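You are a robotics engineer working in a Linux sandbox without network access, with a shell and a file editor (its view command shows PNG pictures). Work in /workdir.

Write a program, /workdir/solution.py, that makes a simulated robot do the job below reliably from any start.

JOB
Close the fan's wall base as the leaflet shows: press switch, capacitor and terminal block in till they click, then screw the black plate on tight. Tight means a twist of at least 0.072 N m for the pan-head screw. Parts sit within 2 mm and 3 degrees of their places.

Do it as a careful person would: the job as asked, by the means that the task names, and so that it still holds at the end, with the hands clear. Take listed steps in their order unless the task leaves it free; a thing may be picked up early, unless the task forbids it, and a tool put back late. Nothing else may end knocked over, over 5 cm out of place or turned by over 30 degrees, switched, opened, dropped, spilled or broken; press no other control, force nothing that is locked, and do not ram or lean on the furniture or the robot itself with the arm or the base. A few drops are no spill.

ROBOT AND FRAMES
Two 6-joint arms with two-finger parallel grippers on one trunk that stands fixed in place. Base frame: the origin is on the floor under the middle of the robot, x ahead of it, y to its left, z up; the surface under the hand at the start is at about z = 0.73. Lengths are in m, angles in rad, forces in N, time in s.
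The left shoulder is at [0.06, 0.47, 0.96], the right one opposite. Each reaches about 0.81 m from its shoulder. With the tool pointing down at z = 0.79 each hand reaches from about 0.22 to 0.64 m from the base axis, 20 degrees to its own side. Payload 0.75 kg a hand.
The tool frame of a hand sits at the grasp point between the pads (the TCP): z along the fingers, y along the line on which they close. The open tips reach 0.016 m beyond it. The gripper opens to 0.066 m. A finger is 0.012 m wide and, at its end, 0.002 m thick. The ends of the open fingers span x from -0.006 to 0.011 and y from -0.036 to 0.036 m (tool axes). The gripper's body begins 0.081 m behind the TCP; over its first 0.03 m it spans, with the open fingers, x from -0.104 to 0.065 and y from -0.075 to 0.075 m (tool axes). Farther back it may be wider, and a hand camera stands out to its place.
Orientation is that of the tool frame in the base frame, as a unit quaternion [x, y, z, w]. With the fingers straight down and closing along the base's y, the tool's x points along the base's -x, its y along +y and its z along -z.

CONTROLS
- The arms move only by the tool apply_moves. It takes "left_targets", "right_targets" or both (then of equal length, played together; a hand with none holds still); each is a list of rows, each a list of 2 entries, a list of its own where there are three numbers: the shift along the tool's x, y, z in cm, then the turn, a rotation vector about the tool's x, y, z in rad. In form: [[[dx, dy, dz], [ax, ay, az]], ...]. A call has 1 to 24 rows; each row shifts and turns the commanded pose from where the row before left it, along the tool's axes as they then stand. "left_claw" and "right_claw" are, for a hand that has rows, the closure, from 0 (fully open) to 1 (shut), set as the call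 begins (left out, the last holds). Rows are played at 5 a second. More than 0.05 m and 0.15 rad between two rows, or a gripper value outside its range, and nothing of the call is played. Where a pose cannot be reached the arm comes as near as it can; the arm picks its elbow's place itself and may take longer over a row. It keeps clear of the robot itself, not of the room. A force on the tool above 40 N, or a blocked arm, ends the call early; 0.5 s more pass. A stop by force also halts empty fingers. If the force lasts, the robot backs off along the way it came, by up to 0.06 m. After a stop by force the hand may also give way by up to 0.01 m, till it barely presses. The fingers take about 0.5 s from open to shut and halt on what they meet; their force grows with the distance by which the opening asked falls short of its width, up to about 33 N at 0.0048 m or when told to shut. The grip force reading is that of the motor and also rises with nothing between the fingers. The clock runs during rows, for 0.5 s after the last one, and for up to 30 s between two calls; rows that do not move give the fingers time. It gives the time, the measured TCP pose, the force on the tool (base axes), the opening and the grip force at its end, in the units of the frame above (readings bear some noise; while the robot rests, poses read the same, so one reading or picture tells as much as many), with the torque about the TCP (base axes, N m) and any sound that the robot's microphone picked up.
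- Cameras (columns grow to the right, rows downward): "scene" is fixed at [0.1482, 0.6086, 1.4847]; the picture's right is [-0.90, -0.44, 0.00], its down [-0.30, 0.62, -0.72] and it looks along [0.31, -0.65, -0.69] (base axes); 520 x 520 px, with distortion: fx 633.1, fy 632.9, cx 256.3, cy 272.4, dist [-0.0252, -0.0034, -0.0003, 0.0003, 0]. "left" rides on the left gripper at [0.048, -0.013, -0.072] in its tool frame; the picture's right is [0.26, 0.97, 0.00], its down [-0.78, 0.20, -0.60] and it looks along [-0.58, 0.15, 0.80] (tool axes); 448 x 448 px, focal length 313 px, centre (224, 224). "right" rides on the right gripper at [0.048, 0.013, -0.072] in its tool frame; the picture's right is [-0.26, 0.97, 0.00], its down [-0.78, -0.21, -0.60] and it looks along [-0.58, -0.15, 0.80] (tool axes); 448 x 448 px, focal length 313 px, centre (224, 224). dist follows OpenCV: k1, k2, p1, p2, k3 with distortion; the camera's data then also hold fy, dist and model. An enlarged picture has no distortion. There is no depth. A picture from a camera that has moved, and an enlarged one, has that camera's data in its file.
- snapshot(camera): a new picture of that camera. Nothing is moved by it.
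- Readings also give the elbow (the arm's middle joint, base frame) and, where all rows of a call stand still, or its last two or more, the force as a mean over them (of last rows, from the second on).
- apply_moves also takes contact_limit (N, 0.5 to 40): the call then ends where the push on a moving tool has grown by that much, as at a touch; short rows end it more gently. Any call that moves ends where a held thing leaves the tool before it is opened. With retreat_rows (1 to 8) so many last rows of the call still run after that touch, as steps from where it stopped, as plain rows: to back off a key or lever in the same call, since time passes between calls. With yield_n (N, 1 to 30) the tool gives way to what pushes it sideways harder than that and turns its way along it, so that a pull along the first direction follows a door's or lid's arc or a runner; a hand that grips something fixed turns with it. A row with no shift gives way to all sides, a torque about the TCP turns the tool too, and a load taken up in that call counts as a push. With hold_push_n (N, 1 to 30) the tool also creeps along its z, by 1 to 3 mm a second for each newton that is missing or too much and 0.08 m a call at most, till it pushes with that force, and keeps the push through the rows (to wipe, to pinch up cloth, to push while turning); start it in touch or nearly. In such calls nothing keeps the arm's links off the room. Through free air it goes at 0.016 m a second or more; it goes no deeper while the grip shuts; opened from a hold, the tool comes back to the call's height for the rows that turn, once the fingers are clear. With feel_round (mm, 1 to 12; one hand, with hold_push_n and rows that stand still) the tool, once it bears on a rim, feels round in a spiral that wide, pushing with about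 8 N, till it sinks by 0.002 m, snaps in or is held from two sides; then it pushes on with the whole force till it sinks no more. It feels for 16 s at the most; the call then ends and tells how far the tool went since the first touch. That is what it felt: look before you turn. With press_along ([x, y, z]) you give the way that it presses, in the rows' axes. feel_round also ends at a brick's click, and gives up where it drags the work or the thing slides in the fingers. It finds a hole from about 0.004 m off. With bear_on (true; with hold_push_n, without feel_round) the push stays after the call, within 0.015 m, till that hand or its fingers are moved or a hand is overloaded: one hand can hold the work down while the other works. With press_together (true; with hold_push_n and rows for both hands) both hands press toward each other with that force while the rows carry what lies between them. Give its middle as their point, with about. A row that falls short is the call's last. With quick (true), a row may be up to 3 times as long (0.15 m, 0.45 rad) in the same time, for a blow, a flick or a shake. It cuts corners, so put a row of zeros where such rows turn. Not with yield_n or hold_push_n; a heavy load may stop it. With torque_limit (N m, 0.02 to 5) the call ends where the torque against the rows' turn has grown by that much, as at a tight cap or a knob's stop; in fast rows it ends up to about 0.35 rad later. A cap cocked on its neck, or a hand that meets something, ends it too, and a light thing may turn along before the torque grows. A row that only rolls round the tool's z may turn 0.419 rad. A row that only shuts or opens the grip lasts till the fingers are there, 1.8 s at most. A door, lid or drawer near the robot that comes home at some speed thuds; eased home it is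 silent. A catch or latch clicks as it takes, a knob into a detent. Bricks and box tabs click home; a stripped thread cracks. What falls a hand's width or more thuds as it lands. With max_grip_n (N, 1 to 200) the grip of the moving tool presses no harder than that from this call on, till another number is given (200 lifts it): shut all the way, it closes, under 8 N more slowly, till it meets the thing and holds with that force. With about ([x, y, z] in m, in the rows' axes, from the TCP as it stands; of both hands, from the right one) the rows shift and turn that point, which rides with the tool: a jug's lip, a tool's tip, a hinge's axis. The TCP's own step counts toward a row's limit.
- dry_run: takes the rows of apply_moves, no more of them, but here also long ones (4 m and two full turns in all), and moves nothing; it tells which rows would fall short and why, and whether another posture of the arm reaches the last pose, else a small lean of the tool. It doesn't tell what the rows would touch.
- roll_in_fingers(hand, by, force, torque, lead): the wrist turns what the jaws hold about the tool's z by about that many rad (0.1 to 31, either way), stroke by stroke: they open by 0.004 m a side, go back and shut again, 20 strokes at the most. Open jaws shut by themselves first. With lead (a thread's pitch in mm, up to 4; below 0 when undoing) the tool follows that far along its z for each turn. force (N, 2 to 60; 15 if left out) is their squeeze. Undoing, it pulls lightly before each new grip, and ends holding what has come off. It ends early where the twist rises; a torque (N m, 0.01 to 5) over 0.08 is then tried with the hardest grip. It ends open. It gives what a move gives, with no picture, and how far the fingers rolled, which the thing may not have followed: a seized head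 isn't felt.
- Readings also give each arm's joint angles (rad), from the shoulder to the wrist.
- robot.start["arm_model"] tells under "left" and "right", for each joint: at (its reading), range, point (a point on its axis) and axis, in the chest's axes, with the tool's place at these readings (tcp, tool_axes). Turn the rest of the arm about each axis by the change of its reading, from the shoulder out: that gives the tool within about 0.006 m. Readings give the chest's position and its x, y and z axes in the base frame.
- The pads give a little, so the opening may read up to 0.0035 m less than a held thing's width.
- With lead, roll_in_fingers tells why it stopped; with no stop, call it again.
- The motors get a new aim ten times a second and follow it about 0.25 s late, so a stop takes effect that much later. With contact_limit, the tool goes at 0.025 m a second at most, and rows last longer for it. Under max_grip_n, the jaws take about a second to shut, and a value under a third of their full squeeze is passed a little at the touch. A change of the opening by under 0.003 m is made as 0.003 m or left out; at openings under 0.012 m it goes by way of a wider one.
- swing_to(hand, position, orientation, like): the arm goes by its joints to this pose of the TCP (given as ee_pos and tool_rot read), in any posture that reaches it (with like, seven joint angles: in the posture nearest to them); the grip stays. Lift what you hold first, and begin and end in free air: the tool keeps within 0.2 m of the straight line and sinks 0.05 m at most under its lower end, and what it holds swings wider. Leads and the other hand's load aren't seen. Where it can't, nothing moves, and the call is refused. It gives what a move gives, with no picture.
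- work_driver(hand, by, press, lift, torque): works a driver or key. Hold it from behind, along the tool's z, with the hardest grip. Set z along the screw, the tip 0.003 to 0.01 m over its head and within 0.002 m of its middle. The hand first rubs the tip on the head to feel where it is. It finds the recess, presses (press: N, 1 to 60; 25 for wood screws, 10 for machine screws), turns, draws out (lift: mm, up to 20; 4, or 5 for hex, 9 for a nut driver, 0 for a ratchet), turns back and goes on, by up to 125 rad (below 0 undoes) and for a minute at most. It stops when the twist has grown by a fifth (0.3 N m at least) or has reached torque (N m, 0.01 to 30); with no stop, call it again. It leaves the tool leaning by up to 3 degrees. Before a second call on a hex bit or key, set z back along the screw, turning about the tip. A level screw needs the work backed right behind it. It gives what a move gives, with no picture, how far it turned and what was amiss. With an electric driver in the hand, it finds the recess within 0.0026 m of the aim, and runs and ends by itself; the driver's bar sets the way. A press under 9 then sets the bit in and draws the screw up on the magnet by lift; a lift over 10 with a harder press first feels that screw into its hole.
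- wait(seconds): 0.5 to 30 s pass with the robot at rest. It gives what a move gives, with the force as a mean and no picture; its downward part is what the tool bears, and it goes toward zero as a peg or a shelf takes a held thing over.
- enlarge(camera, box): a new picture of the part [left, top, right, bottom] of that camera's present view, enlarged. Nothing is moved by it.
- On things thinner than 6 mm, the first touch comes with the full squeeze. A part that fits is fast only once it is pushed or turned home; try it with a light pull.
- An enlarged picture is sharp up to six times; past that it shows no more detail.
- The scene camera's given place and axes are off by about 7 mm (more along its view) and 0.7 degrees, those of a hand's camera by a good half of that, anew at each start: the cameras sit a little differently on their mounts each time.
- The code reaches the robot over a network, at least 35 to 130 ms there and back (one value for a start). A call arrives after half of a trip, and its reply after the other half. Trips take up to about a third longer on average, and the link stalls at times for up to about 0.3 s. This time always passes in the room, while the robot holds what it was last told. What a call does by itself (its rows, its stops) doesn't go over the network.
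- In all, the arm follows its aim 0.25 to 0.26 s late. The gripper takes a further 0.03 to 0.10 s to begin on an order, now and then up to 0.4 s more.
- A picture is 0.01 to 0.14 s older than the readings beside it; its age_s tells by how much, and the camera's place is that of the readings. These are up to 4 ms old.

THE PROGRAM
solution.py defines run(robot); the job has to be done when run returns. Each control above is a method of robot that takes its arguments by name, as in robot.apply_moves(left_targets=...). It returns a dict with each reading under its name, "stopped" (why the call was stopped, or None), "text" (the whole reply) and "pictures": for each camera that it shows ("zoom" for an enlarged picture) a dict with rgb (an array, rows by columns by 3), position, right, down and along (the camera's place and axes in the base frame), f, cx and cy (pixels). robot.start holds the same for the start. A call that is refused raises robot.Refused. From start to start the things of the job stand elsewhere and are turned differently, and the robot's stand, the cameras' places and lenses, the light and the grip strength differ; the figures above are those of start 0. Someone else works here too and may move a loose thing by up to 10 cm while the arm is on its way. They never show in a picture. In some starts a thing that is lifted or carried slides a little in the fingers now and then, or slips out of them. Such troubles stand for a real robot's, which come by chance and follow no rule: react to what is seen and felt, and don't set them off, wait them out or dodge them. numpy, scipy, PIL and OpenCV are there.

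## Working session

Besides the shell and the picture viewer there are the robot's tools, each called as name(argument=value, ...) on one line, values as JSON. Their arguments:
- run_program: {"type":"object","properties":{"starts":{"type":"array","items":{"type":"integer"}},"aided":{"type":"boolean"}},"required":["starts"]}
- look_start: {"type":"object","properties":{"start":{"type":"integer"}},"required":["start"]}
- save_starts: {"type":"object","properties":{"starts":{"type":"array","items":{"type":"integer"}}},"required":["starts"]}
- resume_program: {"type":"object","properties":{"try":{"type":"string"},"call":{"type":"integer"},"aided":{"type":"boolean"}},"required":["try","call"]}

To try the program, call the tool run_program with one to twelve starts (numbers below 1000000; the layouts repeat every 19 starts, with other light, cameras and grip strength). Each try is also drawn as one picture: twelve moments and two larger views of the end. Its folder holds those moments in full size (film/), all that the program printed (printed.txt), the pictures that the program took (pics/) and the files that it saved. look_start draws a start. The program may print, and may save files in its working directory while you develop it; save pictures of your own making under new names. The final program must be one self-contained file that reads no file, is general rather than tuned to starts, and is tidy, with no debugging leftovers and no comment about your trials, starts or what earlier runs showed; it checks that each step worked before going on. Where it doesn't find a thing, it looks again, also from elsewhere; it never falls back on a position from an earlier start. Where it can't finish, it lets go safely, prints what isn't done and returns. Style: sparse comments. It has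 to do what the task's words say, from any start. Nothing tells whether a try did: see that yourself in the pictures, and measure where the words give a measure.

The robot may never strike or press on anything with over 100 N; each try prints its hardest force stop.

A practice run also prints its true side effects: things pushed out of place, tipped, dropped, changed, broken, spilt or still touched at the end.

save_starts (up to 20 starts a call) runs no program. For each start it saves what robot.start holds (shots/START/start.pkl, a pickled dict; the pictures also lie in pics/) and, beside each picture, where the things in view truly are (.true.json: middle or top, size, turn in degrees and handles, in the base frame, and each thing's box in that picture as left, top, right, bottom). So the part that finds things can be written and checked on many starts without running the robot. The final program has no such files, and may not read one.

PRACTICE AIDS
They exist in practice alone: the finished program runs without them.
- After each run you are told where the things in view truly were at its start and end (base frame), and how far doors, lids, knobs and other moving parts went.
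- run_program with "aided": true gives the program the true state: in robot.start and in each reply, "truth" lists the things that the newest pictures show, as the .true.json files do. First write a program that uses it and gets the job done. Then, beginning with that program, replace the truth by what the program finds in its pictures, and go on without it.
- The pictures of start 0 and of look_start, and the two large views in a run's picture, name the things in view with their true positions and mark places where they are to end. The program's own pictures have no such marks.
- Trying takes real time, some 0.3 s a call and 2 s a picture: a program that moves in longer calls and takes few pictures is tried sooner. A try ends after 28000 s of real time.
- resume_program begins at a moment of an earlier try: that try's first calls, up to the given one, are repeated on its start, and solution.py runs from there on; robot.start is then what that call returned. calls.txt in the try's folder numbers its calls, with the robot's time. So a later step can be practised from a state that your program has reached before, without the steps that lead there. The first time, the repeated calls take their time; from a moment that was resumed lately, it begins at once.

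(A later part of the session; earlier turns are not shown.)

```bash
cd /workdir; cat lib/j_job.py; cat lib/i_screws.py
```

```text
# The job

WORKPLACE = np.array([0.40, 0.04])
NEAREST = 0.205


class Job:
    def __init__(self, robot):
        self.robot, self.bench = robot, Bench(robot)
        self.rig, self.hand, self.plate = self.bench.rig, Hand(self.bench), Plate(self.bench)
        self.screws = Screws(self.bench, self.hand)

    def get_ready(self):
        """Calibrate both hands' cameras and both arms on the housing."""
        rig, bench = self.rig, self.bench
        for arm in rig.arms:
            rig.swing(arm, arm.joints(parking(arm)))
        bench.chart()
        for arm in (rig.right, rig.left):
            picture, s = self.robot.start["pictures"][arm.side], arm.sign
            for side in (Z, (-0.5, 0, 1), (0, -0.5 * s, 1)):
                if arm.lens_found or rig.find_lens(arm, picture):
                    break
                rig.look(arm, carry(rig.housing, Z * 0.05), 0.25, side=side)
                picture = self.robot.snapshot(camera=arm.side)["pictures"][arm.side]
            looks = ((0.36, Z, None), (0.27, Z, s * 1.57), (0.24, (-0.5, 0, 1), 0), (0.24, (0, -0.5 * s, 1), -s * 1.57),
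                     (0.22, (-0.5, -0.5 * s, 1), 3.14), (0.2, Z, None))
            if sum(bench.view_housing(arm, distance, side=side, roll=roll) for distance, side, roll in looks) < 4:
                raise Trouble(f"the {arm.side} camera does not find the housing")
            rig.park(arm)
        bench.home = rig.board

    def drag(self, grips, gap, stops):
        """Slide the board by one of these grips on the housing, so that the housing passes through the stops."""
        rig, arm = self.rig, self.rig.right
        places = [rig.housing] + stops
        joints = np.array([arm.solve(place @ grips) for place in places])
        slack = np.min([arm.slack(moved(place @ grips, Z * rise)) for place in places for rise in (0, 0.05)], 0)
        ease = np.minimum(slack, 0.2) + 0.2 * grips[:, 2, 2] ** 2
        room = np.minimum(rig.world.room(places[0] @ grips, gap), rig.world.rooms(places[-1] @ grips, gap)[1])
        ease[(slack < 0.02) | (room < MM) | ~(abs(np.diff(joints, axis=0)).max((0, 2)) < 1.5)] = -1
        if ease.max() < 0:
            raise Trouble("the housing cannot be gripped")
        grip = grips[ease.argmax()]
        log("drag", ease.max(), np.arccos(np.clip(-grip[2, 2], -1, 1)) / DEG)  # dbg
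        rig.travel(arm, moved(rig.housing @ grip, Z * 0.05), gap=gap, rest=1)
        if not self.bench.glance(arm):
            raise Trouble("the housing is not where it was")
        before = rig.housing
        rig.glide(arm, moved(before @ grip, Z * 0.035))
        rig.glide(arm, before @ grip, pace=8 * MM)
        rig.jaws(arm, 0.0)
        hold = inv(before) @ arm.pose()
        log("gap", arm.gap)  # dbg
        try:
            for place in stops:
                goal = moved(place @ hold, -Z * MM)
                rig.glide(arm, goal, pace=7 * MM, free=False)
                log("  short", twist(inv(place) @ arm.pose() @ inv(hold)) * 1000)  # dbg
                for _ in range(4):
                    miss = (goal - arm.pose())[:3, 3] * (1, 1, 0)
                    step = unit(miss) * min(norm(miss), 0.009)
                    if norm(miss) < 6 * MM or arm.slack(moved(arm.chain(arm.command)[2], step)) < 0.02:
                        break
                    reply = rig.shift(arm, step, 3, free=False)
                    log("  then", twist(inv(place) @ arm.pose() @ inv(hold)) * 1000, reply["right_contact_force"])  # dbg
            rig.lean_on(arm, 0 * Z)
        finally:
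            place = arm.pose() @ inv(hold)
            rig.places += np.r_[place[:2, 3], yaw_of(place)] - rig.places[HOUSING]
            rig.unsettle(5 * MM, 0.08, MM)
            if self.bench.plate is not None:
                self.bench.plate = rig.housing @ inv(before) @ self.bench.plate
            self.bench.chart()
        rig.jaws(arm, gap)
        rig.rise(arm)
        self.bench.find_housing(arm, 2)

    def bring_near(self):
        """Slide the board to where both arms reach the housing from above."""
        rig = self.rig
        self.plate.locate()
        for _ in range(3):
            x, y = rig.housing[:2, 3]
            least = NEAREST + x - carry(self.bench.plate, LID[0])[:, 0].min()
            goal = flat_frame(max(WORKPLACE[0], least), WORKPLACE[1])
            off = twist(inv(goal) @ rig.housing)
            log("off workplace", off * 1000)  # dbg
            if norm(off[:2]) < 0.022 and abs(off[5]) < 8 * DEG:
                rig.park(rig.right)
                return self.bench.find_housing(rig.left, 2)
            stops = [flat_frame(max(WORKPLACE[0] - 0.025, least), y), flat_frame(goal[0, 3], y)] * int(abs(off[1]) > 0.04)
            self.drag(grips_across((-54.8, -15, 34), 9.5 * DEG), 0.022, stops + [goal])
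        raise Trouble("the board does not slide to its place")

    def put_back(self):
        """Slide the board back to where it was, a little short so as not to touch what stands behind it."""
        rig, home = self.rig, moved(self.bench.home, -X * 0.012)
        rig.park(rig.left)
        self.bench.find_housing(rig.right)
        for _ in range(4):
            ends = np.outer((-0.3, 0.3), Y)
            log("off home", (carry(rig.housing, ends) - carry(home, ends)) * 1000)  # dbg
            if norm(carry(rig.housing, ends) - carry(home, ends)).max() < 0.022:
                return
            stops = [flat_frame(min(rig.housing[0, 3], home[0, 3]), home[1, 3], yaw_of(home)), home]
            self.drag(np.vstack([grips_across((0, 10, 65), across) for across in (0, np.pi / 2)]), WIDEST, stops)
        raise Trouble("the board does not slide back")

    def set_in(self, kind):
        """Put a part into its seat."""
        rig, hand, arm = self.rig, self.hand, self.rig.left
        goal = hand.fetch(kind, lambda: [moved(rig.housing @ kind.seat @ spin, Z * 3 * MM) for spin in kind.spins])
        seat, rise = inv(rig.housing) @ goal, 13 * MM - kind.corners[:, 2].min() - kind.half[2]
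        for _ in range(3):
            rig.travel(arm, moved(rig.housing @ seat, Z * 0.05) @ inv(hand.hold), rest=2)
            self.bench.glance(arm)
            goal = rig.housing @ seat
            hand.bring(goal, rise)
            rig.glide(arm, moved(goal, Z * (rise - 3 * MM)) @ inv(hand.hold))
            foot = carry(hand.hold, -Z * kind.half[2])
            for height in np.arange(rise - 4 * MM, 3 * MM, -5 * MM):
                rig.settle(arm, carry(goal, Z * (height - kind.half[2])), foot, 0.8 * MM, 3)
                log("down", carry(inv(rig.housing), carry(arm.pose(), foot)) * 1000)  # dbg
            start = arm.q
            rig.lean_on(arm, np.outer((4, 8, 12), -Z), foot, start)
            log("lean", carry(inv(rig.housing), carry(arm.pose(), foot)) * 1000)  # dbg
            if not rig.clicked and carry(arm.pose(), foot)[2] > TABLE + (SEAT_FLOOR + 1) * MM:
                rig.lean_on(arm, -Z * 2, foot)
                rig.feel_round(arm, 12, 3 * MM)
                log("lean", carry(inv(rig.housing), carry(arm.pose(), foot)) * 1000)  # dbg
            if rig.clicked or carry(arm.pose(), foot)[2] < TABLE + (SEAT_FLOOR + 5.5) * MM:
                rig.lean_on(arm, -Z * 0.5, foot)
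                return hand.let_go()
            rig.rise(arm, 0.03, 5 * MM)
        raise Trouble(f"the {kind.name} does not go into its seat")

    def press_home(self, kind):
        """Press on a part with the shut fingers, harder and harder, till it clicks."""
        rig, arm = self.rig, self.rig.left
        top = carry(rig.housing @ kind.seat, Z * kind.corners[:, 2].max())
        tools = np.array([frame(top, leaning(toward, lean, roll)) @ frame(-TIP) for toward in np.arange(0, 360, 15) * DEG
                          for lean in np.arange(0, 36, 5) * DEG for roll in (0, np.pi)])
        slack = np.minimum(arm.slack(tools), arm.slack(moved(tools, Z * 0.03)))
        tool = tools[np.argmax(np.minimum(slack, 0.3) - 0.5 * np.arccos(-tools[:, 2, 2]))]
        rig.travel(arm, moved(tool, Z * 0.03), gap=0.0)
        rig.glide(arm, moved(tool, Z * 0.012), pace=8 * MM)
        rig.lower(arm, top + Z * 6 * MM)
        start = arm.joints(moved(arm.pose(), -Z * 5 * MM))
        for force in range(4, 52, 4):
            reply = rig.lean_on(arm, -Z * force, start=start, rows=2)
            height = (carry(arm.pose(), TIP) - top)[2]
            log("press", force, (carry(arm.pose(), TIP) - top) * 1000, reply["left_contact_force"])  # dbg
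            if rig.clicked or force > 12 and abs(height) > 6 * MM or force > 26 and height > 3.5 * MM:
                break
        if rig.clicked:
            probe(rig, kind, "clicked")  # dbg
            rig.lean_on(arm, -Z * np.clip(force + 8, 24, 36), start=start)
            probe(rig, kind, "harder")  # dbg
            for end in (-kind.ends, kind.ends):
                rig.lean_on(arm, Z * 0.5)
                rig.settle(arm, carry(arm.pose(), TIP) + Z * 5 * MM, within=MM, tries=2)
                rig.settle(arm, top + rig.housing[:3, 1] * end + Z * 6 * MM, within=MM, tries=3)
                rig.lean_on(arm, np.outer((5, 15, np.clip(force, 20, 30)), -Z), start=arm.joints(moved(arm.pose(), -Z * 5 * MM)), rows=2)
                log("end", (carry(arm.pose(), TIP) - top) * 1000)  # dbg
                probe(rig, kind, "end")  # dbg
        rig.lean_on(arm, -Z * 0.5)
        rig.rise(arm)

    def fit_part(self, kind):
        self.rig.clicked = False
        thing = self.set_in(kind)
        try:
            self.press_home(kind)
        finally:
            if self.rig.clicked:
                self.bench.fitted.append(Thing(kind, kind.seat))
            else:
                self.bench.loose.insert(0, thing)
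            self.bench.chart()
        if not self.rig.clicked:
            raise Trouble(f"the {kind.name} does not click home")

    def fasten(self, boss):
        """Put a screw in and tighten it, going on from where an earlier attempt got to."""
        screws = self.screws
        if not (boss in screws.entered and screws.is_in(boss)):
            if screws.balked and not screws.entered and not self.plate.lies_in():
                self.plate.lay_on()
            screws.insert(boss)
        screws.tighten(boss)

    def regroup(self):
        """After a mishap: free both hands and bring them clear."""
        rig = self.rig
        rig.draw_apart()
        for handler in (self.plate, self.hand):
            arm = handler.arm
            try:
                handler.get_free()
            except Trouble:
                handler.forget()
            if arm.squeezing:
                rig.jaws(arm, arm.gap + OPENING)
            if arm.pose()[2, 3] < TABLE + 0.12:
                rig.rise(arm)
            rig.reset(arm)
            self.bench.chart()
            rig.park(arm)

    def steps(self):
        """The steps of the job: a name, what to do, and the hand that looks at the housing before another attempt."""
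        rig, bench = self.rig, self.bench
        yield "calibrating", self.get_ready, None
        yield "bringing the board near", self.bring_near, rig.right
        yield "finding the parts", lambda: bench.survey(lambda looks: looks >= 6 and all(map(bench.first, PARTS))), rig.left
        for kind in PARTS:
            yield f"pressing in the {kind.name}", lambda: bench.has_fitted(kind) or self.fit_part(kind), rig.left
        yield "laying the plate on", self.plate.lay_on, None
        for i, boss in enumerate(BOSSES):
            yield f"fastening screw {i + 1}", lambda: self.fasten(boss), rig.left
        yield "putting the board back", self.put_back, None

    def attempt(self, name, step, looker):
        """Do a step, starting it anew after a mishap. Tells whether it worked."""
        for again in range(8):
            try:
                if again:
                    self.regroup()
                    if looker:
                        self.bench.find_housing(looker)
                step()
                return True
            except (Trouble, self.robot.Refused, ArithmeticError, LookupError, ValueError, cv2.error) as trouble:
                print(f"{name}: {trouble}")
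                log("TROUBLE", name, ":", trouble, "call", SPY[0].n, "" if isinstance(trouble, Trouble) else __import__("traceback").format_exc())  # dbg
        return False


def run(robot):
    job = Job(robot)
    steps = job.steps()
    for name, step, looker in steps:
        if not job.attempt(name, step, looker):
            print("Not done:", ", ".join([name] + [later for later, _, _ in steps]))
            break
    job.attempt("clearing the hands", job.regroup, None)
# The screws: dropped into their holes by the left hand, then turned between the fingertips

TIGHT = 0.072
LEAD = 0.8 * MM / (2 * np.pi)
HEAD_TOP, HEAD_HEIGHT, SCREW_TIP = 8 * MM, 4.2 * MM, -8.2 * MM
STANDING = 4.8 * MM
HOLE_EDGES = [("any", arc(0 * Z, 3, 24))]
RING_EDGES = [("any", np.vstack([arc(8 * Z, 3.6, 32), arc(8 * Z, 2.85, 28)]))]
ROUND_HEAD = 15 * MM
WRIST = 2.85


def screw_at(boss, height):
    """The pose of an upright screw whose head is some way above the plate."""
    return frame(np.array([*boss, PLATE_TOP]) * MM + Z * (height + HEAD_HEIGHT - HEAD_TOP))


def recess(view, pose):
    """The look of a head's recess, as a unit vector."""
    patch = sample(np.log(view.rgb.mean(2) + 20), overhead(view, carry(pose, Z * HEAD_TOP), 2.6 * MM, 0.1 * MM)[1])
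    patch = (blur(patch, 1) - blur(patch, 5))[np.hypot(*np.mgrid[-26:27, -26:27]) < 24]
    return unit(patch - patch.mean())


class Screws:
    def __init__(self, bench, hand):
        self.bench, self.rig, self.hand = bench, bench.rig, hand
        self.entered, self.twists, self.balked = set(), {}, False

    def side_views(self, hole):
        """Views of the held screw, each placed by the hole that it shows, and the tool's pose in them."""
        rig, tool = self.rig, self.rig.left.pose()
        views, sights, good = [], [], []
        across = tool[:3, 1] * np.sign(tool[:3, 1] @ (rig.right.shoulder - hole))
        ahead = unit(tool[:3, 2] * (1, 1, 0))
        for side in (across + 0.7 * Z, across + 1.2 * ahead + Z, ahead + Z, across - 0.6 * ahead + Z):
            try:
                shot = rig.look(rig.right, hole, 0.17, side=side, avoid=sights)
            except OutOfReach:
                continue
            view, now = shot.zoom(hole + Z * 0.009, 0.022), rig.left.pose()
            sights.append(unit(hole - view.pose[:3, 3]))
            view.hide_fingers(now, rig.left.gap, 0)
            view.hidden |= view.mask([carry(now @ self.hand.hold, solid) for solid in SCREW.solids])
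            score, guess = match([view], lambda *_: HOLE_EDGES, [frame(hole)], 5 * MM, (5 * MM, 5 * MM, 0), 0.25 * MM)[0]
            seen, _, share = fit(lambda *_: HOLE_EDGES, [view], guess, spread_of(MM, 0.01), np.array([0.6, 0.4, 0.3, 0.2]) * MM, floor=0.01)
            share *= view.shows(view.project(carry(seen, HOLE_EDGES[0][1][:, :3]))).mean() ** 0.5
            log("hole", shot.arm.side, (seen[:3, 3] - hole) * 1000, sights[-1], "score %.2f share %.2f" % (score, share))  # dbg
            keep_view(view, "hole", carry(seen, HOLE_EDGES[0][1][:, :3]), pose=seen)  # dbg
            if score + share > 0.88 and share > 0.4:
                view.pose, view.hidden = tool @ inv(now) @ moved(view.pose, hole - seen[:3, 3]), 0 * view.hidden
                views.append(view)
                good.append(sights[-1])
            if any(angle(a, b) > 30 * DEG for a in good for b in good):
                break
        if not views:
            raise Trouble("a hole in the plate cannot be seen")
        return views, tool

    def insert(self, boss):
        rig, hand, arm = self.rig, self.hand, self.rig.left
        goal = hand.fetch(SCREW, lambda: [rig.housing @ screw_at(boss, 6 * MM) @ spin for spin in SCREW.spins])
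        hole = carry(rig.housing, np.array([*boss, PLATE_TOP]) * MM)
        hand.bring(goal, 19 * MM)
        offset, self.balked = np.zeros(3), True
        for _ in range(6):
            rig.settle(arm, hole + offset + Z * 11 * MM, carry(hand.hold, Z * SCREW_TIP), 1.5 * MM, 4)
            views, tool = self.side_views(hole)
            seen, share = SCREW.search_in_fingers(views, moved(tool @ hand.hold, -offset), tool, spread_of(2 * MM, 0.12))
            [keep_view(view, "side", carry(seen, SCREW.corners), pose=seen) for view in views]  # dbg
            log("side", (carry(seen, Z * SCREW_TIP) - hole) * 1000, "believed", (carry(tool @ hand.hold, Z * SCREW_TIP) - offset - hole) * 1000, seen[:3, 2], "share %.2f" % share)  # dbg
            if share < 0.4:
                raise Trouble("the screw cannot be seen in the fingers")
            offset = carry(tool @ hand.hold, Z * 5 * MM) - carry(seen, Z * 5 * MM)
            hand.hold = inv(tool) @ moved(seen, offset)
            if angle(seen[:3, 2], Z) > 8 * DEG:
                rig.park(rig.right)
                upright = frame(goal[:3, 3], rot(np.cross(seen[:3, 2], Z)) @ seen[:3, :3])
                rig.glide(arm, moved(upright, offset + Z * 19 * MM) @ inv(hand.hold), pace=5 * MM, rest=1)
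            elif self.dip(hole + offset):
                self.entered.add(boss)
                rig.park(rig.right)
                hand.let_go()
                return
        raise Trouble("the screw does not go into its hole")

    def dip(self, hole):
        """Feel the held screw into a hole. Tells if it went in; if not, it is lifted again."""
        rig, arm = self.rig, self.rig.left
        tip = carry(self.hand.hold, Z * SCREW_TIP)
        rig.lower(arm, hole + Z * 1.5 * MM, tip, 0.5 * MM)
        log("   dip from", (carry(arm.pose(), tip) - hole) * 1000)  # dbg
        for width in (3 * MM, 2 * MM):
            rig.feel_round(arm, 5, width)
            self.hand.check_hold()
            depth = (hole - carry(arm.pose(), tip))[2]
            log("   dip", (carry(arm.pose(), tip) - hole) * 1000)  # dbg
            keep_view(Shot(rig, rig.right).zoom(hole + Z * 0.008, 0.022), "in")  # dbg
            if depth > 6 * MM:
                return True
            if depth < 2.5 * MM:
                break
        rig.glide(arm, moved(arm.pose(), Z * (depth + 0.011)), pace=4 * MM, rest=1, free=False)
        return False

    def is_in(self, boss):
        """Look from several sides whether a screw stands in a hole; if none does, look for it nearby."""
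        rig, pose = self.rig, self.rig.housing @ screw_at(boss, STANDING / 2)
        for side in (Z, (-0.4, 0.3, 1), (0.2, 0.4, 1)):
            rig.look(rig.left, pose[:3, 3], 0.14, side=side)
            if self.find_head(rig.left, pose, 4 * MM):
                return True
        self.bench.recover(pose[:3, 3])
        return False

    def find_head(self, arm, pose, window=3 * MM):
        """A screw's pose by the ring on its head, and the look of its recess; None if it is not seen."""
        view = Shot(self.rig, arm).zoom(carry(pose, Z * HEAD_TOP), 0.012)

        def edges(view, T):
            return RING_EDGES + [("any", *silhouette(view, T, SCREW.solids[:1], 8))]

        guess = match([view], edges, [pose], 0.012, (window, window, 0), 0.2 * MM)[0][1]
        sight = unit(carry(guess, Z * HEAD_TOP) - view.pose[:3, 3])
        reaches = np.array([0.5, 0.4, 0.3, 0.25, 0.2, 0.15]) * MM
        fits = [fit(lambda *_: RING_EDGES, [view], moved(guess, sight * d * MM), spread_of(3 * MM, 0.02), reaches) for d in (0, -4, 4)]
        seen, _, share = max(fits, key=lambda result: result[2])
        keep_view(view, "head", carry(seen, RING_EDGES[0][1][:, :3]), pose=seen)  # dbg
        log("head", (seen - pose)[:3, 3] * 1000, "share %.2f" % share)  # dbg
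        return (frame(carry(seen, Z * HEAD_TOP) - Z * HEAD_TOP), recess(view, seen)) if share > 0.62 else None

    def roll(self, arm, to, gap, push=0.0):
        """Set the fingers, then roll the wrist alone to an angle that grows clockwise, bearing down meanwhile."""
        idle = arm.aim(arm.q)
        bearing = arm.bearing(arm.q, -Z * push, Z * TIP[2])
        commands = [idle] * (2 if gap else 3) + [bearing] + [np.r_[command[:5], arm.sign * to] for command in (bearing, idle)]
        reply = self.rig.play({arm: commands}, gap=gap)
        arm.lead = np.zeros(6)
        return reply

    def feel(self, arm, by, steps):
        """Roll the wrist slowly on; gives the mean torque against it."""
        torques = []
        for _ in range(steps):
            commands = [arm.command + np.eye(6)[5] * arm.sign * by / steps * k / 3 for k in (1, 2, 3)]
            torques.append(self.rig.play({arm: commands})[arm.side + "_ft_torque"][2])
        return np.mean(torques[1:])

    def straddle(self, boss):
        """Put the nearer hand round a head.

        Gives the arm, the screw's pose, the plate's level as felt, and the middle and length of the wrist's sweep
        within which lowered fingers keep off the rim.
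        """
        rig = self.rig
        pose, outward = rig.housing @ screw_at(boss, STANDING / 2), np.array(boss) - (0, 60.5 if boss[1] > 0 else -84.5)
        tool = frame(carry(pose, Z * 0.002), leaning(yaw_of(rig.housing) + np.arctan2(outward[1], outward[0]), 0))
        arm = min(rig.arms, key=lambda arm: norm(arm.shoulder - tool[:3, 3]))
        inward = arm.sign * (arm.solve(tool) - arm.errors[:6])[5]
        first, last = max(inward - 1.4, -WRIST), min(inward + 1.4, WRIST)
        tool = tool @ turn(Z * ((first + last) / 2 - inward))
        rig.park(rig.other(arm))
        rig.travel(arm, moved(tool, Z * 0.055), gap=ROUND_HEAD)
        rig.glide(arm, moved(tool, Z * (TIP[2] + 0.013)), pace=8 * MM, rest=1)
        for to in ((first + last) / 2, first, last):
            self.roll(arm, to, ROUND_HEAD)
            found = self.find_head(arm, pose, 6 * MM)
            if found:
                break
        else:
            raise Trouble("a screw's head cannot be seen")
        self.roll(arm, (first + last) / 2, ROUND_HEAD)
        pose, tips = found[0], Z * TIP[2]
        level = np.r_[pose[:2, 3], TABLE + PLATE_TOP * MM]
        rig.lower(arm, level + Z * 4 * MM, tips)
        rig.lean_on(arm, -Z * 5, tips, arm.joints(moved(arm.pose(), level - carry(arm.pose(), tips))))
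        floor = carry(arm.pose(), tips)[2]
        log("floor", arm.side, (floor - level[2]) / MM, "head over it", (pose[2, 3] + HEAD_TOP - HEAD_HEIGHT - floor) / MM, first, last)  # dbg
        rig.lean_on(arm, Z * 0.5, tips)
        rig.settle(arm, np.r_[pose[:2, 3], floor + 3.5 * MM], tips, height=1)
        return arm, pose, floor, (first + last) / 2, last - first

    def tighten(self, boss):
        """Run a screw down stroke by stroke, then turn on till it has held against the hardest grip several times."""
        rig = self.rig
        arm, pose, floor, middle, sweep = self.straddle(boss)
        idle = self.feel(arm, 0.4, 8)
        before, stalls, unseen, twists = None, 0, 0, []
        height = pose[2, 3] + HEAD_TOP - HEAD_HEIGHT - floor
        for count in range(70):
            strokes = [(0, 2 * WRIST, 1.9), (middle, 0.75 * np.pi, 0.65 if sweep > 2.3 else 9), (middle, 1.14, 0.5)]
            centre, length = next(((c, a) for c, a, least in strokes if height > least * MM and not stalls), (middle, np.pi / 4))
            last = length == np.pi / 4
            self.roll(arm, centre - length / 2, ROUND_HEAD)
            found = self.find_head(arm, pose)
            unseen = 0 if found else unseen + 1
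            if unseen > 3:
                raise Trouble("a screw's head cannot be seen")
            pose, look = found or (pose, None)
            height = pose[2, 3] + HEAD_TOP - HEAD_HEIGHT - floor
            likeness = 0 if before is None or look is None else before @ look
            stalls += likeness > 0.35 and (last or height < 1.2 * MM)
            log("stroke %.2f height %.2f like %.2f stalls %d" % (length, height / MM, likeness, stalls), twists, screw_truth(pose))  # dbg
            if stalls >= 6 and np.max(twists, initial=0) >= TIGHT or stalls >= 11:
                break
            level = max(height + 0.3 * MM, 2.9 * MM) if length > np.pi else max(height, 0) + 0.7 * MM
            if rig.settle(arm, np.r_[pose[:2, 3], floor + level], np.array([(2 if last else 0.7) * MM, 0, TIP[2]]), height=1.2) > 2 * MM:
                log("   not there")  # dbg
                rig.reset(arm)
                before = None
                continue
            log("   at", (carry(arm.pose(), Z * TIP[2]) - np.r_[pose[:2, 3], floor]) * 1000)  # dbg
            try:
                if last and stalls:
                    self.roll(arm, centre - length / 2, 0.0)
                    twists.append(self.feel(arm, length, 5) - idle)
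                else:
                    self.roll(arm, centre + length / 2, 0.0, min(2.5 + count / 3, 6) * (length > np.pi and height > 3.5 * MM))
            except Trouble as trouble:
                log("stroke:", trouble)  # dbg
                look = None
            log("   grip %.1f" % (arm.gap / MM), (carry(arm.pose(), Z * TIP[2]) - np.r_[pose[:2, 3], floor]) * 1000)  # dbg
            before = look if 6.8 * MM < arm.gap < 9 * MM else None
            height -= length * LEAD
        rig.rise(arm)
        if stalls < 6 or height > 2 * MM:
            raise Trouble("a screw does not go home")
        self.twists[boss] = max(twists, default=0.0)
        self.bench.fitted.append(Thing(SCREW, screw_at(boss, 0)))
        self.bench.chart()
        if arm is rig.right:
            rig.park(arm)
```

```bash
cd /workdir; cat lib/h_hand.py lib/i_plate.py
```

```text
# Picking up and putting down

OPENING = 9 * MM


class Hand:
    """Handles the small things with the left arm."""

    def __init__(self, bench):
        self.bench, self.rig, self.arm = bench, bench.rig, bench.rig.left
        self.thing = self.hold = None
        self.misses = []

    def ease(self, tools, widths, give, among=True):
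        """How easy these grips are, if the fingers may stay higher by some give: 1 at best, below 0 where one cannot be had."""
        ease = np.full(len(tools), -1.0)
        k = np.nonzero(among & (tools[:, 2, 2] < -0.55))[0]
        slack = np.minimum(self.arm.slack(tools[k]), self.arm.slack(moved(tools[k], Z * 0.045))) - 0.03
        for width in np.unique(widths[k[slack > 0]]):
            chosen = (slack > 0) & (widths[k] == width)
            T = tools[k[chosen]]
            ends, rest = self.rig.world.rooms(T, width + OPENING)
            wider = self.rig.world.above(carry(T, finger_points(width + OPENING + 5 * MM)[0]), False).min(1)
            margins = slack[chosen] / 0.15, (ends + give) / (2.5 * MM - 0.7 * give), (rest - 3 * MM) / (8 * MM)
            least = np.minimum(np.min(margins, 0), 1)
            ease[k[chosen]] = least * np.where(least > 0, (1 - 0.3 * (wider < -give)) * (0.85 - 0.15 * T[:, 2, 2]), 1)
        for miss in self.misses:
            alike = (norm(tools[:, :3, 3] - miss[:3, 3]) < 0.015) & ((tools[:, :3, :3] * miss[:3, :3]).sum((1, 2)) > 2.9)
            ease[alike & (ease > 0)] *= 0.3
        return ease

    def ease_at(self, kind, pose, among=True):
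        """The ease of each of a kind's own grips on a thing at a pose."""
        off_centre = norm(carry(kind.grips, TIP[None] - BITE * Z)[:, 0]) * (kind is not SCREW)
        return self.ease(pose @ kind.grips, kind.widths, kind.give, among) * (1 - off_centre / 0.06)

    def pinch(self, thing):
        """A rough grip from whatever side is free, good enough to move a thing elsewhere; its width and its ease."""
        corners = carry(thing.pose, thing.kind.corners) - thing.place
        height = max(corners[:, 2].max() - 8 * MM, -MM)
        corners, grips = corners[corners[:, 2] > height - 5 * MM], []
        for a, aside in itertools.product(np.arange(0, 180, 10) * DEG, (0, 0.3, -0.3)):
            span = corners @ heading(a)
            spot = heading(a) * (span.max() + span.min()) / 2 + heading(a + np.pi / 2) * aside * thing.kind.reach + Z * height
            grips += [(*grip, 1 - abs(aside)) for grip in grips_round(heading(a), Z, np.ptp(span), [thing.place + spot])]
        tools, widths, centred = (np.array(column) for column in zip(*grips))
        ease = self.ease(tools, widths, thing.kind.give, widths < WIDEST - OPENING)
        k = np.argmax(ease * centred / widths)
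        return inv(thing.pose) @ tools[k], widths[k], ease[k]

    def clearings(self):
        """Some free, level places where a thing can be put down and taken anew."""
        world = self.rig.world
        spots = np.array([(x, y, 0) for x in np.arange(0.3, 0.62, 0.02) for y in np.arange(0.12, 0.44, 0.02)])
        rings = spots[:, None] + np.vstack([drum(r, (0,), n=20) for r in (0, 8, 17, 27)])
        levels = world.level(rings, world.wide)
        spots[:, 2] = levels[:, 0]
        board = carry(inv(self.rig.board), spots) / MM
        safe = np.where(spots[:, 2] > TABLE + MM, board[:, 1] < 370, spots[:, 1] < self.bench.home[1, 3] + 0.5)
        spots = spots[(np.ptp(world.level(rings), axis=1) < MM) & (levels.max(1) < spots[:, 2] + MM) & (spots[:, 2] < TABLE + 0.012) & safe]
        crowd = np.maximum(0, world.level(spots[:, None] + np.vstack([drum(r, (0,)) for r in (45, 70, 110)]), world.wide) - spots[:, 2:])
        chosen = []
        for spot in spots[np.argsort(crowd.mean(1) + 0.03 * norm(spots - (0.45, 0.25, TABLE)))]:
            if len(chosen) < 3 and all(norm(spot - other) > 0.07 for other in chosen):
                chosen.append(spot)
        return chosen

    def plan(self, thing, goals, content):
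        """The thing's pose, a grip on it, where to put it on the way to a goal (None for the goal itself), and how easy that is."""
        kind = thing.kind
        poses = [thing.pose @ spin for spin in (kind.spins if kind is SCREW and abs(thing.pose[2, 2]) > 0.9 else kind.spins[:1])]
        eases = np.array([self.ease_at(kind, pose) for pose in poses])
        here, spin = eases.max(0), eases.argmax(0)
        last = np.max([self.ease_at(kind, goal, kind.fitting) for goal in goals], 0)
        options = [(np.minimum(here, last), None)]
        if options[0][0].max() < content:
            stages = []
            for spot, (release, rest), yaw in itertools.product(self.clearings(), kind.rests, np.arange(0, 360, 20) * DEG):
                put, lying = (moved(turn(Z * yaw) @ T, spot - Z * carry(T, kind.corners)[:, 2].min()) for T in (release, rest))
                stages += [(put @ s, lying @ s) for s in (kind.spins if kind is not SCREW else kind.spins[:1])]
            takes = [self.ease_at(kind, lying, last > 0) for _, lying in stages]
            onward = np.array([np.minimum(take, last).max() for take in takes])
            for (put, _), value in zip(stages, onward):
                if value > 0:
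                    options.append((0.5 * np.minimum(np.minimum(here, self.ease_at(kind, put, here > 0)), value), put))
            if max(value.max() for value, _ in options) <= 0:
                options += [(0.2 * np.minimum(here, self.ease_at(kind, put, here > 0)), put) for put, _ in stages]
        values, put = max(options, key=lambda option: option[0].max())
        k = values.argmax()
        log("plan", kind.name, "direct %.2f chosen %.2f here %.2f last %.2f" % (options[0][0].max(), values[k], here.max(), last.max()),  # dbg
            "lean %.0f" % (np.arccos(np.clip(-(poses[spin[k]] @ kind.grips[k])[2, 2], -1, 1)) / DEG), None if put is None else twist(put))  # dbg
        return poses[spin[k]], k, put, values[k]

    def pick(self, thing, pose, grip, width, rough=False):
        rig, arm, kind = self.rig, self.arm, thing.kind
        rig.travel(arm, moved(pose @ grip, Z * 0.045), gap=width + OPENING)
        rig.glide(arm, moved(pose @ grip, Z * (kind.reach + 0.006)), pace=10 * MM, rest=1)
        shot = Shot(self.rig, arm)
        spread = spread_along(pose, np.eye(4), (2 * MM, 2 * MM, 0.8 * MM, 0.01, 0.01, 0.03))
        seen, _, share = kind.refine([shot.zoom(pose[:3, 3], 1.5 * kind.size)], pose, spread, 4 * MM)
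        keep(rig, shot, "pregrasp", kind=kind.name, pose=seen)  # dbg
        log("pregrasp", (seen - pose)[:3, 3] * 1000, "share %.2f" % share)  # dbg
        if share < 0.35:
            raise Trouble(f"the {kind.name} is not where it was")
        tool = moved(pose @ grip, (seen - pose)[:3, 3] * (1, 1, 0))
        self.misses.append(tool)
        deeper, margin = (1.5 * MM, -0.3 * MM) if kind is SCREW else (0, 0.3 * MM)
        tool = tool @ frame(Z * deeper)
        tool = moved(tool, Z * np.clip(margin - rig.world.rooms(tool[None], width + OPENING)[0][0], 0, kind.give + deeper + MM))
        if (norm(rig.alight(arm, carry(tool, TIP))) if kind is SCREW else rig.lower(arm, carry(tool, TIP))) > 3 * MM:
            raise Trouble(f"the fingers do not get round the {kind.name}")
        rig.jaws(arm, 0.0)
        log("grip %.1f of %.1f" % (arm.gap / MM, width / MM), (carry(arm.pose(), TIP) - carry(tool, TIP)) * 1000)  # dbg
        if not (3 * MM if rough else width - 4 * MM) < arm.gap < width + 3 * MM:
            raise Trouble(f"the fingers did not close on the {kind.name}")
        self.thing, self.hold = thing, inv(arm.pose()) @ moved(pose, (seen - pose)[:3, 3])
        self.hold[1, 3] = inv(grip)[1, 3]
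        self.bench.loose.remove(thing)
        self.bench.chart()
        rig.rise(arm)
        arm.held = carry(self.hold, kind.corners)
        if not rough:
            self.check_hold()
            self.misses.pop()

    def check_hold(self):
        """Measure how the thing sits in the fingers. Too little of a screw shows there, so it is only felt."""
        arm, kind = self.arm, self.thing.kind
        if arm.gap < 6 * MM:
            raise Trouble(f"the {kind.name} has slipped")
        if kind is SCREW:
            return
        shot = Shot(self.rig, arm)
        pose = shot.tool @ self.hold
        view = shot.zoom(pose[:3, 3], 1.3 * kind.size)
        spread = spread_along(pose, shot.tool, (2 * MM, 0.4 * MM, 2 * MM, 0.03, 0.1, 0.04))
        seen, _, share = kind.refine([view], pose, spread, 4 * MM)
        if share < 0.6:
            log("hold doubtful %.2f" % share)  # dbg
            seen, share = max((seen, share), kind.search_in_fingers([view], pose, shot.tool, spread), key=lambda result: result[1])
        keep(self.rig, shot, "hold", kind=kind.name, pose=seen)  # dbg
        log("hold", twist(inv(shot.tool) @ seen @ inv(self.hold))[3:] / DEG, ((inv(shot.tool) @ seen) - self.hold)[:3, 3] * 1000, "share %.2f gap %.1f" % (share, arm.gap / MM))  # dbg
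        if share < 0.35:
            raise Trouble(f"the {kind.name} has slipped")
        self.hold = inv(shot.tool) @ seen
        arm.held = carry(self.hold, kind.corners)

    def bring(self, pose, rise):
        """Carry the thing to some height over a pose, and look at it there."""
        self.rig.travel(self.arm, moved(pose, Z * max(rise + 0.015, 0.045)) @ inv(self.hold))
        self.rig.glide(self.arm, moved(pose, Z * rise) @ inv(self.hold), pace=10 * MM, rest=1)
        self.check_hold()
        tool = pose @ inv(self.hold)
        ends, rest = self.rig.world.rooms(tool[None], self.arm.gap)
        log("bring slack %.2f ends %.1f rest %.1f" % (self.arm.slack(tool), ends[0] / MM, rest[0] / MM))  # dbg
        if self.arm.slack(tool) < 0 or ends[0] < -4 * MM or rest[0] < -2 * MM:
            raise Trouble(f"the {self.thing.kind.name} has shifted in the fingers")

    def let_go(self):
        rig, arm = self.rig, self.arm
        pose = arm.pose() @ self.hold
        rig.jaws(arm, arm.gap + OPENING)
        thing, self.thing, arm.held = self.thing, None, None
        thing.pose = pose
        rig.rise(arm, pace=8 * MM)
        return thing

    def put_down(self, pose):
        self.bring(pose, 0.012)
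        self.rig.glide(self.arm, moved(pose, Z * 0.008) @ inv(self.hold))
        self.rig.lower(self.arm, pose[:3, 3], self.hold[:3, 3], 1.5 * MM)
        self.bench.loose.insert(0, self.let_go())
        self.bench.chart()

    def lay_aside(self):
        """Lay the thing down on a clearing, however it sits in the fingers."""
        rig, arm, tools, turns = self.rig, self.arm, [], []
        solid = np.vstack([carry(self.hold, self.thing.kind.corners), finger_points(arm.gap)[0], BODY])
        for spot, yaw in itertools.product(self.clearings(), np.arange(-180, 180, 15) * DEG):
            tool = turn(Z * yaw) @ arm.pose()
            tools.append(moved(tool, spot + Z * MM - np.r_[carry(tool, TIP)[:2], carry(tool, solid)[:, 2].min()]))
            turns.append(abs(yaw))
        tools = np.reshape(tools, (-1, 4, 4))
        margins = arm.slack(tools) / 0.2, arm.slack(moved(tools, Z * 0.045)) / 0.2, rig.world.room(tools, arm.gap + OPENING) / (5 * MM) + 1
        ease = np.minimum(np.min(margins, 0), 1) * (1 - 0.05 * np.array(turns))
        if arm.gap < 3 * MM or ease.max(initial=0) <= 0:
            raise Trouble(f"the {self.thing.kind.name} cannot be laid down")
        rig.travel(arm, moved(tools[ease.argmax()], Z * 0.045))
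        rig.glide(arm, tools[ease.argmax()], pace=6 * MM, free=False)
        self.bench.loose.insert(0, self.let_go())
        self.bench.chart()

    def get_free(self):
        """After a mishap: lay down what is still held, or note where it was lost."""
        if self.thing is not None:
            self.bench.lost = carry(self.arm.pose(), TIP)
            self.rig.rise(self.arm)
            self.lay_aside()

    def forget(self):
        self.thing = self.arm.held = None

    def fetch(self, kind, goals):
        """Take up a thing of a kind in a grip that lets it be fitted at one of the goals."""
        for content in (0.5, 0.15, 0.15, 0.02, 0.02, 0.02):
            thing = self.bench.find(kind)
            pose, k, put, ease = self.plan(thing, goals(), content)
            grip, width, rough_ease = self.pinch(thing) if ease < min(content, 0.1) else (None, None, 0)
            log("pinch %.2f" % rough_ease, width) if grip is not None else None  # dbg
            if rough_ease > max(3 * ease, 0):
                self.pick(thing, thing.pose, grip, width, rough=True)
                self.lay_aside()
            elif ease <= 0:
                self.bench.loose.append(self.bench.loose.pop(self.bench.loose.index(thing)))
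                raise Trouble(f"the {kind.name} cannot be gripped where it lies")
            else:
                self.pick(thing, pose, kind.grips[k], kind.widths[k])
                if put is None:
                    return max(goals(), key=lambda goal: self.ease_at(kind, goal, np.arange(len(kind.grips)) == k)[k])
                self.put_down(put)
        raise Trouble(f"the {kind.name} cannot be turned upright")
# The plate, which the right arm handles. Its frame is the housing's once it is in place.

PLATE_MIDDLE = Z * PLATE_TOP * MM
LEANS = np.arange(-45, 46, 5) * DEG


def plate_edges(view, T):
    return [("dark", silhouette(view, T, LID, 5 * MM * view.scale(carry(T, PLATE_MIDDLE)))[0]), LID_EDGES[1]]


def far_plate_edges(view, T):
    """The edges of a plate in the housing that the rim does not hide."""
    edge = LID_EDGES[0][1]
    away = (np.cross(Z, edge[:, 3:]) * unit(carry(inv(T), view.pose[:3, 3]) - edge[:, :3])).sum(1) > 0.15
    return [("dark", edge[away]), LID_EDGES[1]]


def fit_plate(views, T, sigmas, widest, edges=plate_edges):
    """Fit the plate, whose spread is given about its middle."""
    lever = np.eye(6)
    lever[:3, 3:] = np.cross(PLATE_MIDDLE, np.eye(3)).T
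    return fit(edges, views, T, lever @ np.diag(sigmas) ** 2 @ lever.T, np.geomspace(widest, 0.7 * MM, 8))


def grips_across(spot, across):
    """Tool poses with the fingertips at a spot given in mm, closing along a level direction, at many leans."""
    return np.array([frame(np.array(spot) * MM, leaning(across + np.pi / 2, lean, roll)) @ frame(-TIP)
                     for lean in LEANS for roll in (0, np.pi)])


class Plate:
    def __init__(self, bench):
        self.bench, self.rig, self.arm = bench, bench.rig, bench.rig.right
        self.hold = None

    def spot(self, near):
        """Look for the plate about a place."""
        shot = self.rig.look(self.arm, near, 0.3)
        view = shot.whole()
        poses = [flat_frame(*near[:2], yaw, near[2] - PLATE_TOP * MM) for yaw in np.arange(0, 360, 5) * DEG]
        guess, score = match_level(view, LID[:1], "dark", poses, PLATE_TOP * MM, 0.12, 3 * MM)
        fits = [fit_plate([view], guess, (0.005, 0.005, 0.003 * k, 0.03 * k, 0.03 * k, 0.05), (5 + 3 * k) * MM) for k in (1, 5)]
        pose, _, share = max(fits, key=lambda result: result[2])
        keep(self.rig, shot, "plate", pose=pose)  # dbg
        log("plate spot", twist(pose), "score %.2f share %.2f" % (score, share))  # dbg
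        return pose if share > 0.5 else None

    def locate(self):
        rig, bench = self.rig, self.bench
        places = [carry(rig.board, (x, y, 0.012)) for x, y in ((-0.03, -0.28), (-0.1, -0.22), (0.06, -0.3), (-0.08, -0.38))]
        places += [carry(rig.housing, (x, y, z)) for x, y, z in ((0, 0, 0.064), (0, -0.15, 0.04), (-0.12, -0.05, 0.02), (0.12, -0.05, 0.02))]
        if bench.plate is not None:
            middle = carry(bench.plate, PLATE_MIDDLE)
            bench.plate = None
            bench.chart()
            places.insert(0, np.r_[middle[:2], min(middle[2], rig.world.level(middle + drum(55, (0,))).max() + 3 * MM)])
        for place in places:
            pose = self.spot(place)
            if pose is not None:
                views = [rig.look(self.arm, carry(pose, PLATE_MIDDLE), 0.24, side=side).whole() for side in ((-0.5, -0.5, 1), (0.3, 0.6, 1))]
                pose, _, share = fit_plate(views, pose, (0.005, 0.005, 0.008, 0.08, 0.08, 0.03), 6 * MM)
                log("plate", twist(pose) * 1000, "share %.2f" % share)  # dbg
                if share > 0.55:
                    bench.plate = pose
                    bench.chart()
                    return
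        raise Trouble("the plate is nowhere to be seen")

    def grip_for(self, poses):
        """The grip on the hanger that suits these poses of the plate best, and its width."""
        grips = np.vstack([grips_across((0, 10, 65), across) for across in (0, np.pi / 2)])
        widths = np.repeat([0.03, 0.05], len(grips) // 2)
        slack = np.min([self.arm.slack(moved(pose @ grips, Z * rise)) for pose in poses for rise in (0, 0.07)], 0)
        room = np.min([self.rig.world.rooms(pose @ grips, WIDEST)[1] for pose in poses], 0)
        ease = np.where((slack > 0.03) & (room > 4 * MM), np.minimum(slack, 0.2) + 0.2 * grips[:, 2, 2] ** 2 - 2 * widths, -1)
        return (grips[ease.argmax()], widths[ease.argmax()]) if ease.max() > -1 else None

    def check_hold(self):
        shot = Shot(self.rig, self.arm)
        view, expected = shot.whole(), shot.tool @ self.hold
        fits = [fit_plate([view], expected, np.array((MM, 2 * MM, MM, 0.05, 0.015, 0.02)) * k, 5 * MM * k) for k in (1, 3)]
        pose, _, share = fits[int(fits[1][2] > fits[0][2] + 0.1)]
        keep(self.rig, shot, "platehold", pose=pose)  # dbg
        log("plate hold", twist(inv(expected) @ pose) * 1000, "share %.2f gap %.1f" % (share, self.arm.gap / MM))  # dbg
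        if share < 0.5 or self.arm.gap < 0.025:
            raise Trouble("the plate has slipped")
        self.hold = inv(shot.tool) @ pose
        self.arm.held = carry(self.hold, LID[0][::4, :3])

    def pick(self, grip, width):
        rig, arm, bench = self.rig, self.arm, self.bench
        rig.travel(arm, moved(bench.plate @ grip, Z * 0.05), gap=width + 0.015)
        rig.glide(arm, moved(bench.plate @ grip, Z * 0.018), pace=10 * MM, rest=1)
        pose, _, share = fit_plate([Shot(rig, arm).whole()], bench.plate, (2 * MM, 2 * MM, MM, 0.01, 0.01, 0.015), 4 * MM)
        log("plate pregrasp", twist(inv(bench.plate) @ pose) * 1000, share)  # dbg
        if share < 0.5:
            raise Trouble("the plate is not where it was")
        if rig.lower(arm, carry(pose @ grip, TIP), within=1.2 * MM) > 4 * MM:
            raise Trouble("the fingers do not get round the plate's hanger")
        rig.jaws(arm, 0.0)
        if abs(arm.gap - width) > 4.5 * MM:
            raise Trouble("the fingers did not close on the plate's hanger")
        self.hold, bench.plate = inv(arm.pose()) @ pose, None
        bench.chart()
        rig.rise(arm, 0.07)
        self.check_hold()

    def let_go(self):
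        rig, arm = self.rig, self.arm
        self.forget()
        rig.jaws(arm, arm.gap + 0.015)
        rig.rise(arm)

    def put_down(self, yaw):
        """Lay the plate on the free end of the board."""
        rig, arm = self.rig, self.arm
        tool = rig.board @ flat_frame(0, -0.3, yaw, (BOARD_TOP - BOSS_TOP) * MM) @ inv(self.hold)
        rig.travel(arm, moved(tool, Z * 0.04))
        rig.glide(arm, tool, pace=6 * MM, free=False)
        self.let_go()

    def get_free(self):
        """After a mishap: lay the plate down if it is still held, else note where it was lost."""
        if self.hold is None:
            return
        if self.arm.gap > 0.02:
            self.rig.rise(self.arm, 0.03)
            self.put_down(yaw_of(inv(self.rig.board) @ self.arm.pose() @ self.hold))
        self.forget()

    def forget(self):
        if self.hold is not None:
            self.bench.plate, self.hold, self.arm.held = self.arm.pose() @ self.hold, None, None

    def lay_on(self):
        rig, arm, bench = self.rig, self.arm, self.bench
        rig.park(rig.left)
        if bench.plate is None or norm((inv(rig.housing) @ bench.plate)[:2, 3]) > 0.1:
            bench.find_housing(arm)
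        self.locate()
        grip = self.grip_for([bench.plate, rig.housing])
        if grip is None:
            raise Trouble("the plate cannot be gripped where it lies")
        self.pick(*grip)
        rig.travel(arm, moved(rig.housing, Z * 0.04) @ inv(self.hold))
        if not any(self.sink(aside * MM) for aside in (0 * X, 0 * X, Y, X, -X)):
            raise Trouble("the plate does not go in between the rim")
        self.let_go()
        if not self.lies_in():
            raise Trouble("the plate does not lie inside the rim")

    def sink(self, aside):
        """Lower the held plate into the housing. Tells if it went in; if not, it is lifted again."""
        rig, arm = self.rig, self.arm
        self.check_hold()
        goal = rig.housing @ frame(aside)
        for _ in range(5):
            rig.glide(arm, moved(goal, Z * 0.02) @ inv(self.hold))
            rig.glide(arm, moved(goal, Z * 0.012) @ inv(self.hold), pace=4 * MM, rest=1)
            off = twist(inv(goal) @ arm.pose() @ self.hold)
            log("plate hover", off * 1000)  # dbg
            if abs(off[5]) < 0.005 and norm(off[3:5]) < 0.015:
                break
        middle, seated = carry(self.hold, PLATE_MIDDLE), arm.joints(goal @ inv(self.hold))
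        rig.settle(arm, carry(goal, PLATE_MIDDLE + Z * 9 * MM), middle, 0.6 * MM)
        rig.settle(arm, carry(goal, PLATE_MIDDLE + Z * 5.5 * MM), middle, 0.6 * MM, 3, 0.3)
        log("plate low", twist(inv(rig.housing) @ arm.pose() @ self.hold) * 1000)  # dbg
        rig.lean_on(arm, np.outer((2, 5), -Z), middle, seated, 2)
        for sideways, highest in ((2, 1.5), (3.5, 1.8), (None, 3)):
            log("plate lean", twist(inv(rig.housing) @ arm.pose() @ self.hold) * 1000)  # dbg
            if carry(arm.pose(), middle)[2] < TABLE + (PLATE_TOP + highest) * MM:
                rig.lean_on(arm, -Z * 2, middle)
                return True
            if sideways:
                rig.wiggle(arm, 4, middle, seated, sideways)
        rig.rise(arm, 0.035, 5 * MM)
        return False

    def lies_in(self):
        """See from three sides whether the plate lies down inside the rim."""
        rig, bench = self.rig, self.bench
        views, sights = [], []
        rig.unsettle(2 * MM, 0.01, MM)
        for side in ((-1, 0, 1), (0.6, -0.7, 1), (0.4, 0.8, 1)):
            shot = rig.look(self.arm, carry(rig.housing, PLATE_MIDDLE), 0.24, side=side, avoid=sights)
            views.append(shot.whole())
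            sights.append(views[-1].pose[:3, 2])
            rig.register(shot, lambda view, T: CLOSED_EDGES[:1])
            views[-1].pose = inv(rig.housing) @ views[-1].pose
            keep_view(views[-1], "seat", LID_EDGES[0][1][:, :3])  # dbg
        pose, _, share = fit_plate(views, np.eye(4), (2 * MM, 2 * MM, 3 * MM, 0.05, 0.05, 0.02), 4 * MM, far_plate_edges)
        heights = carry(pose, LID_EDGES[0][1][:, :3])[:, 2] / MM - PLATE_TOP
        log("plate seat", twist(pose) * 1000, "share %.2f heights %.1f %.1f" % (share, heights.min(), heights.max()))  # dbg
        bench.closed = share > 0.5 and heights.max() < 4.6
        bench.plate = None if bench.closed else rig.housing @ pose
        bench.chart()
        rig.park(self.arm)
        return bench.closed
```

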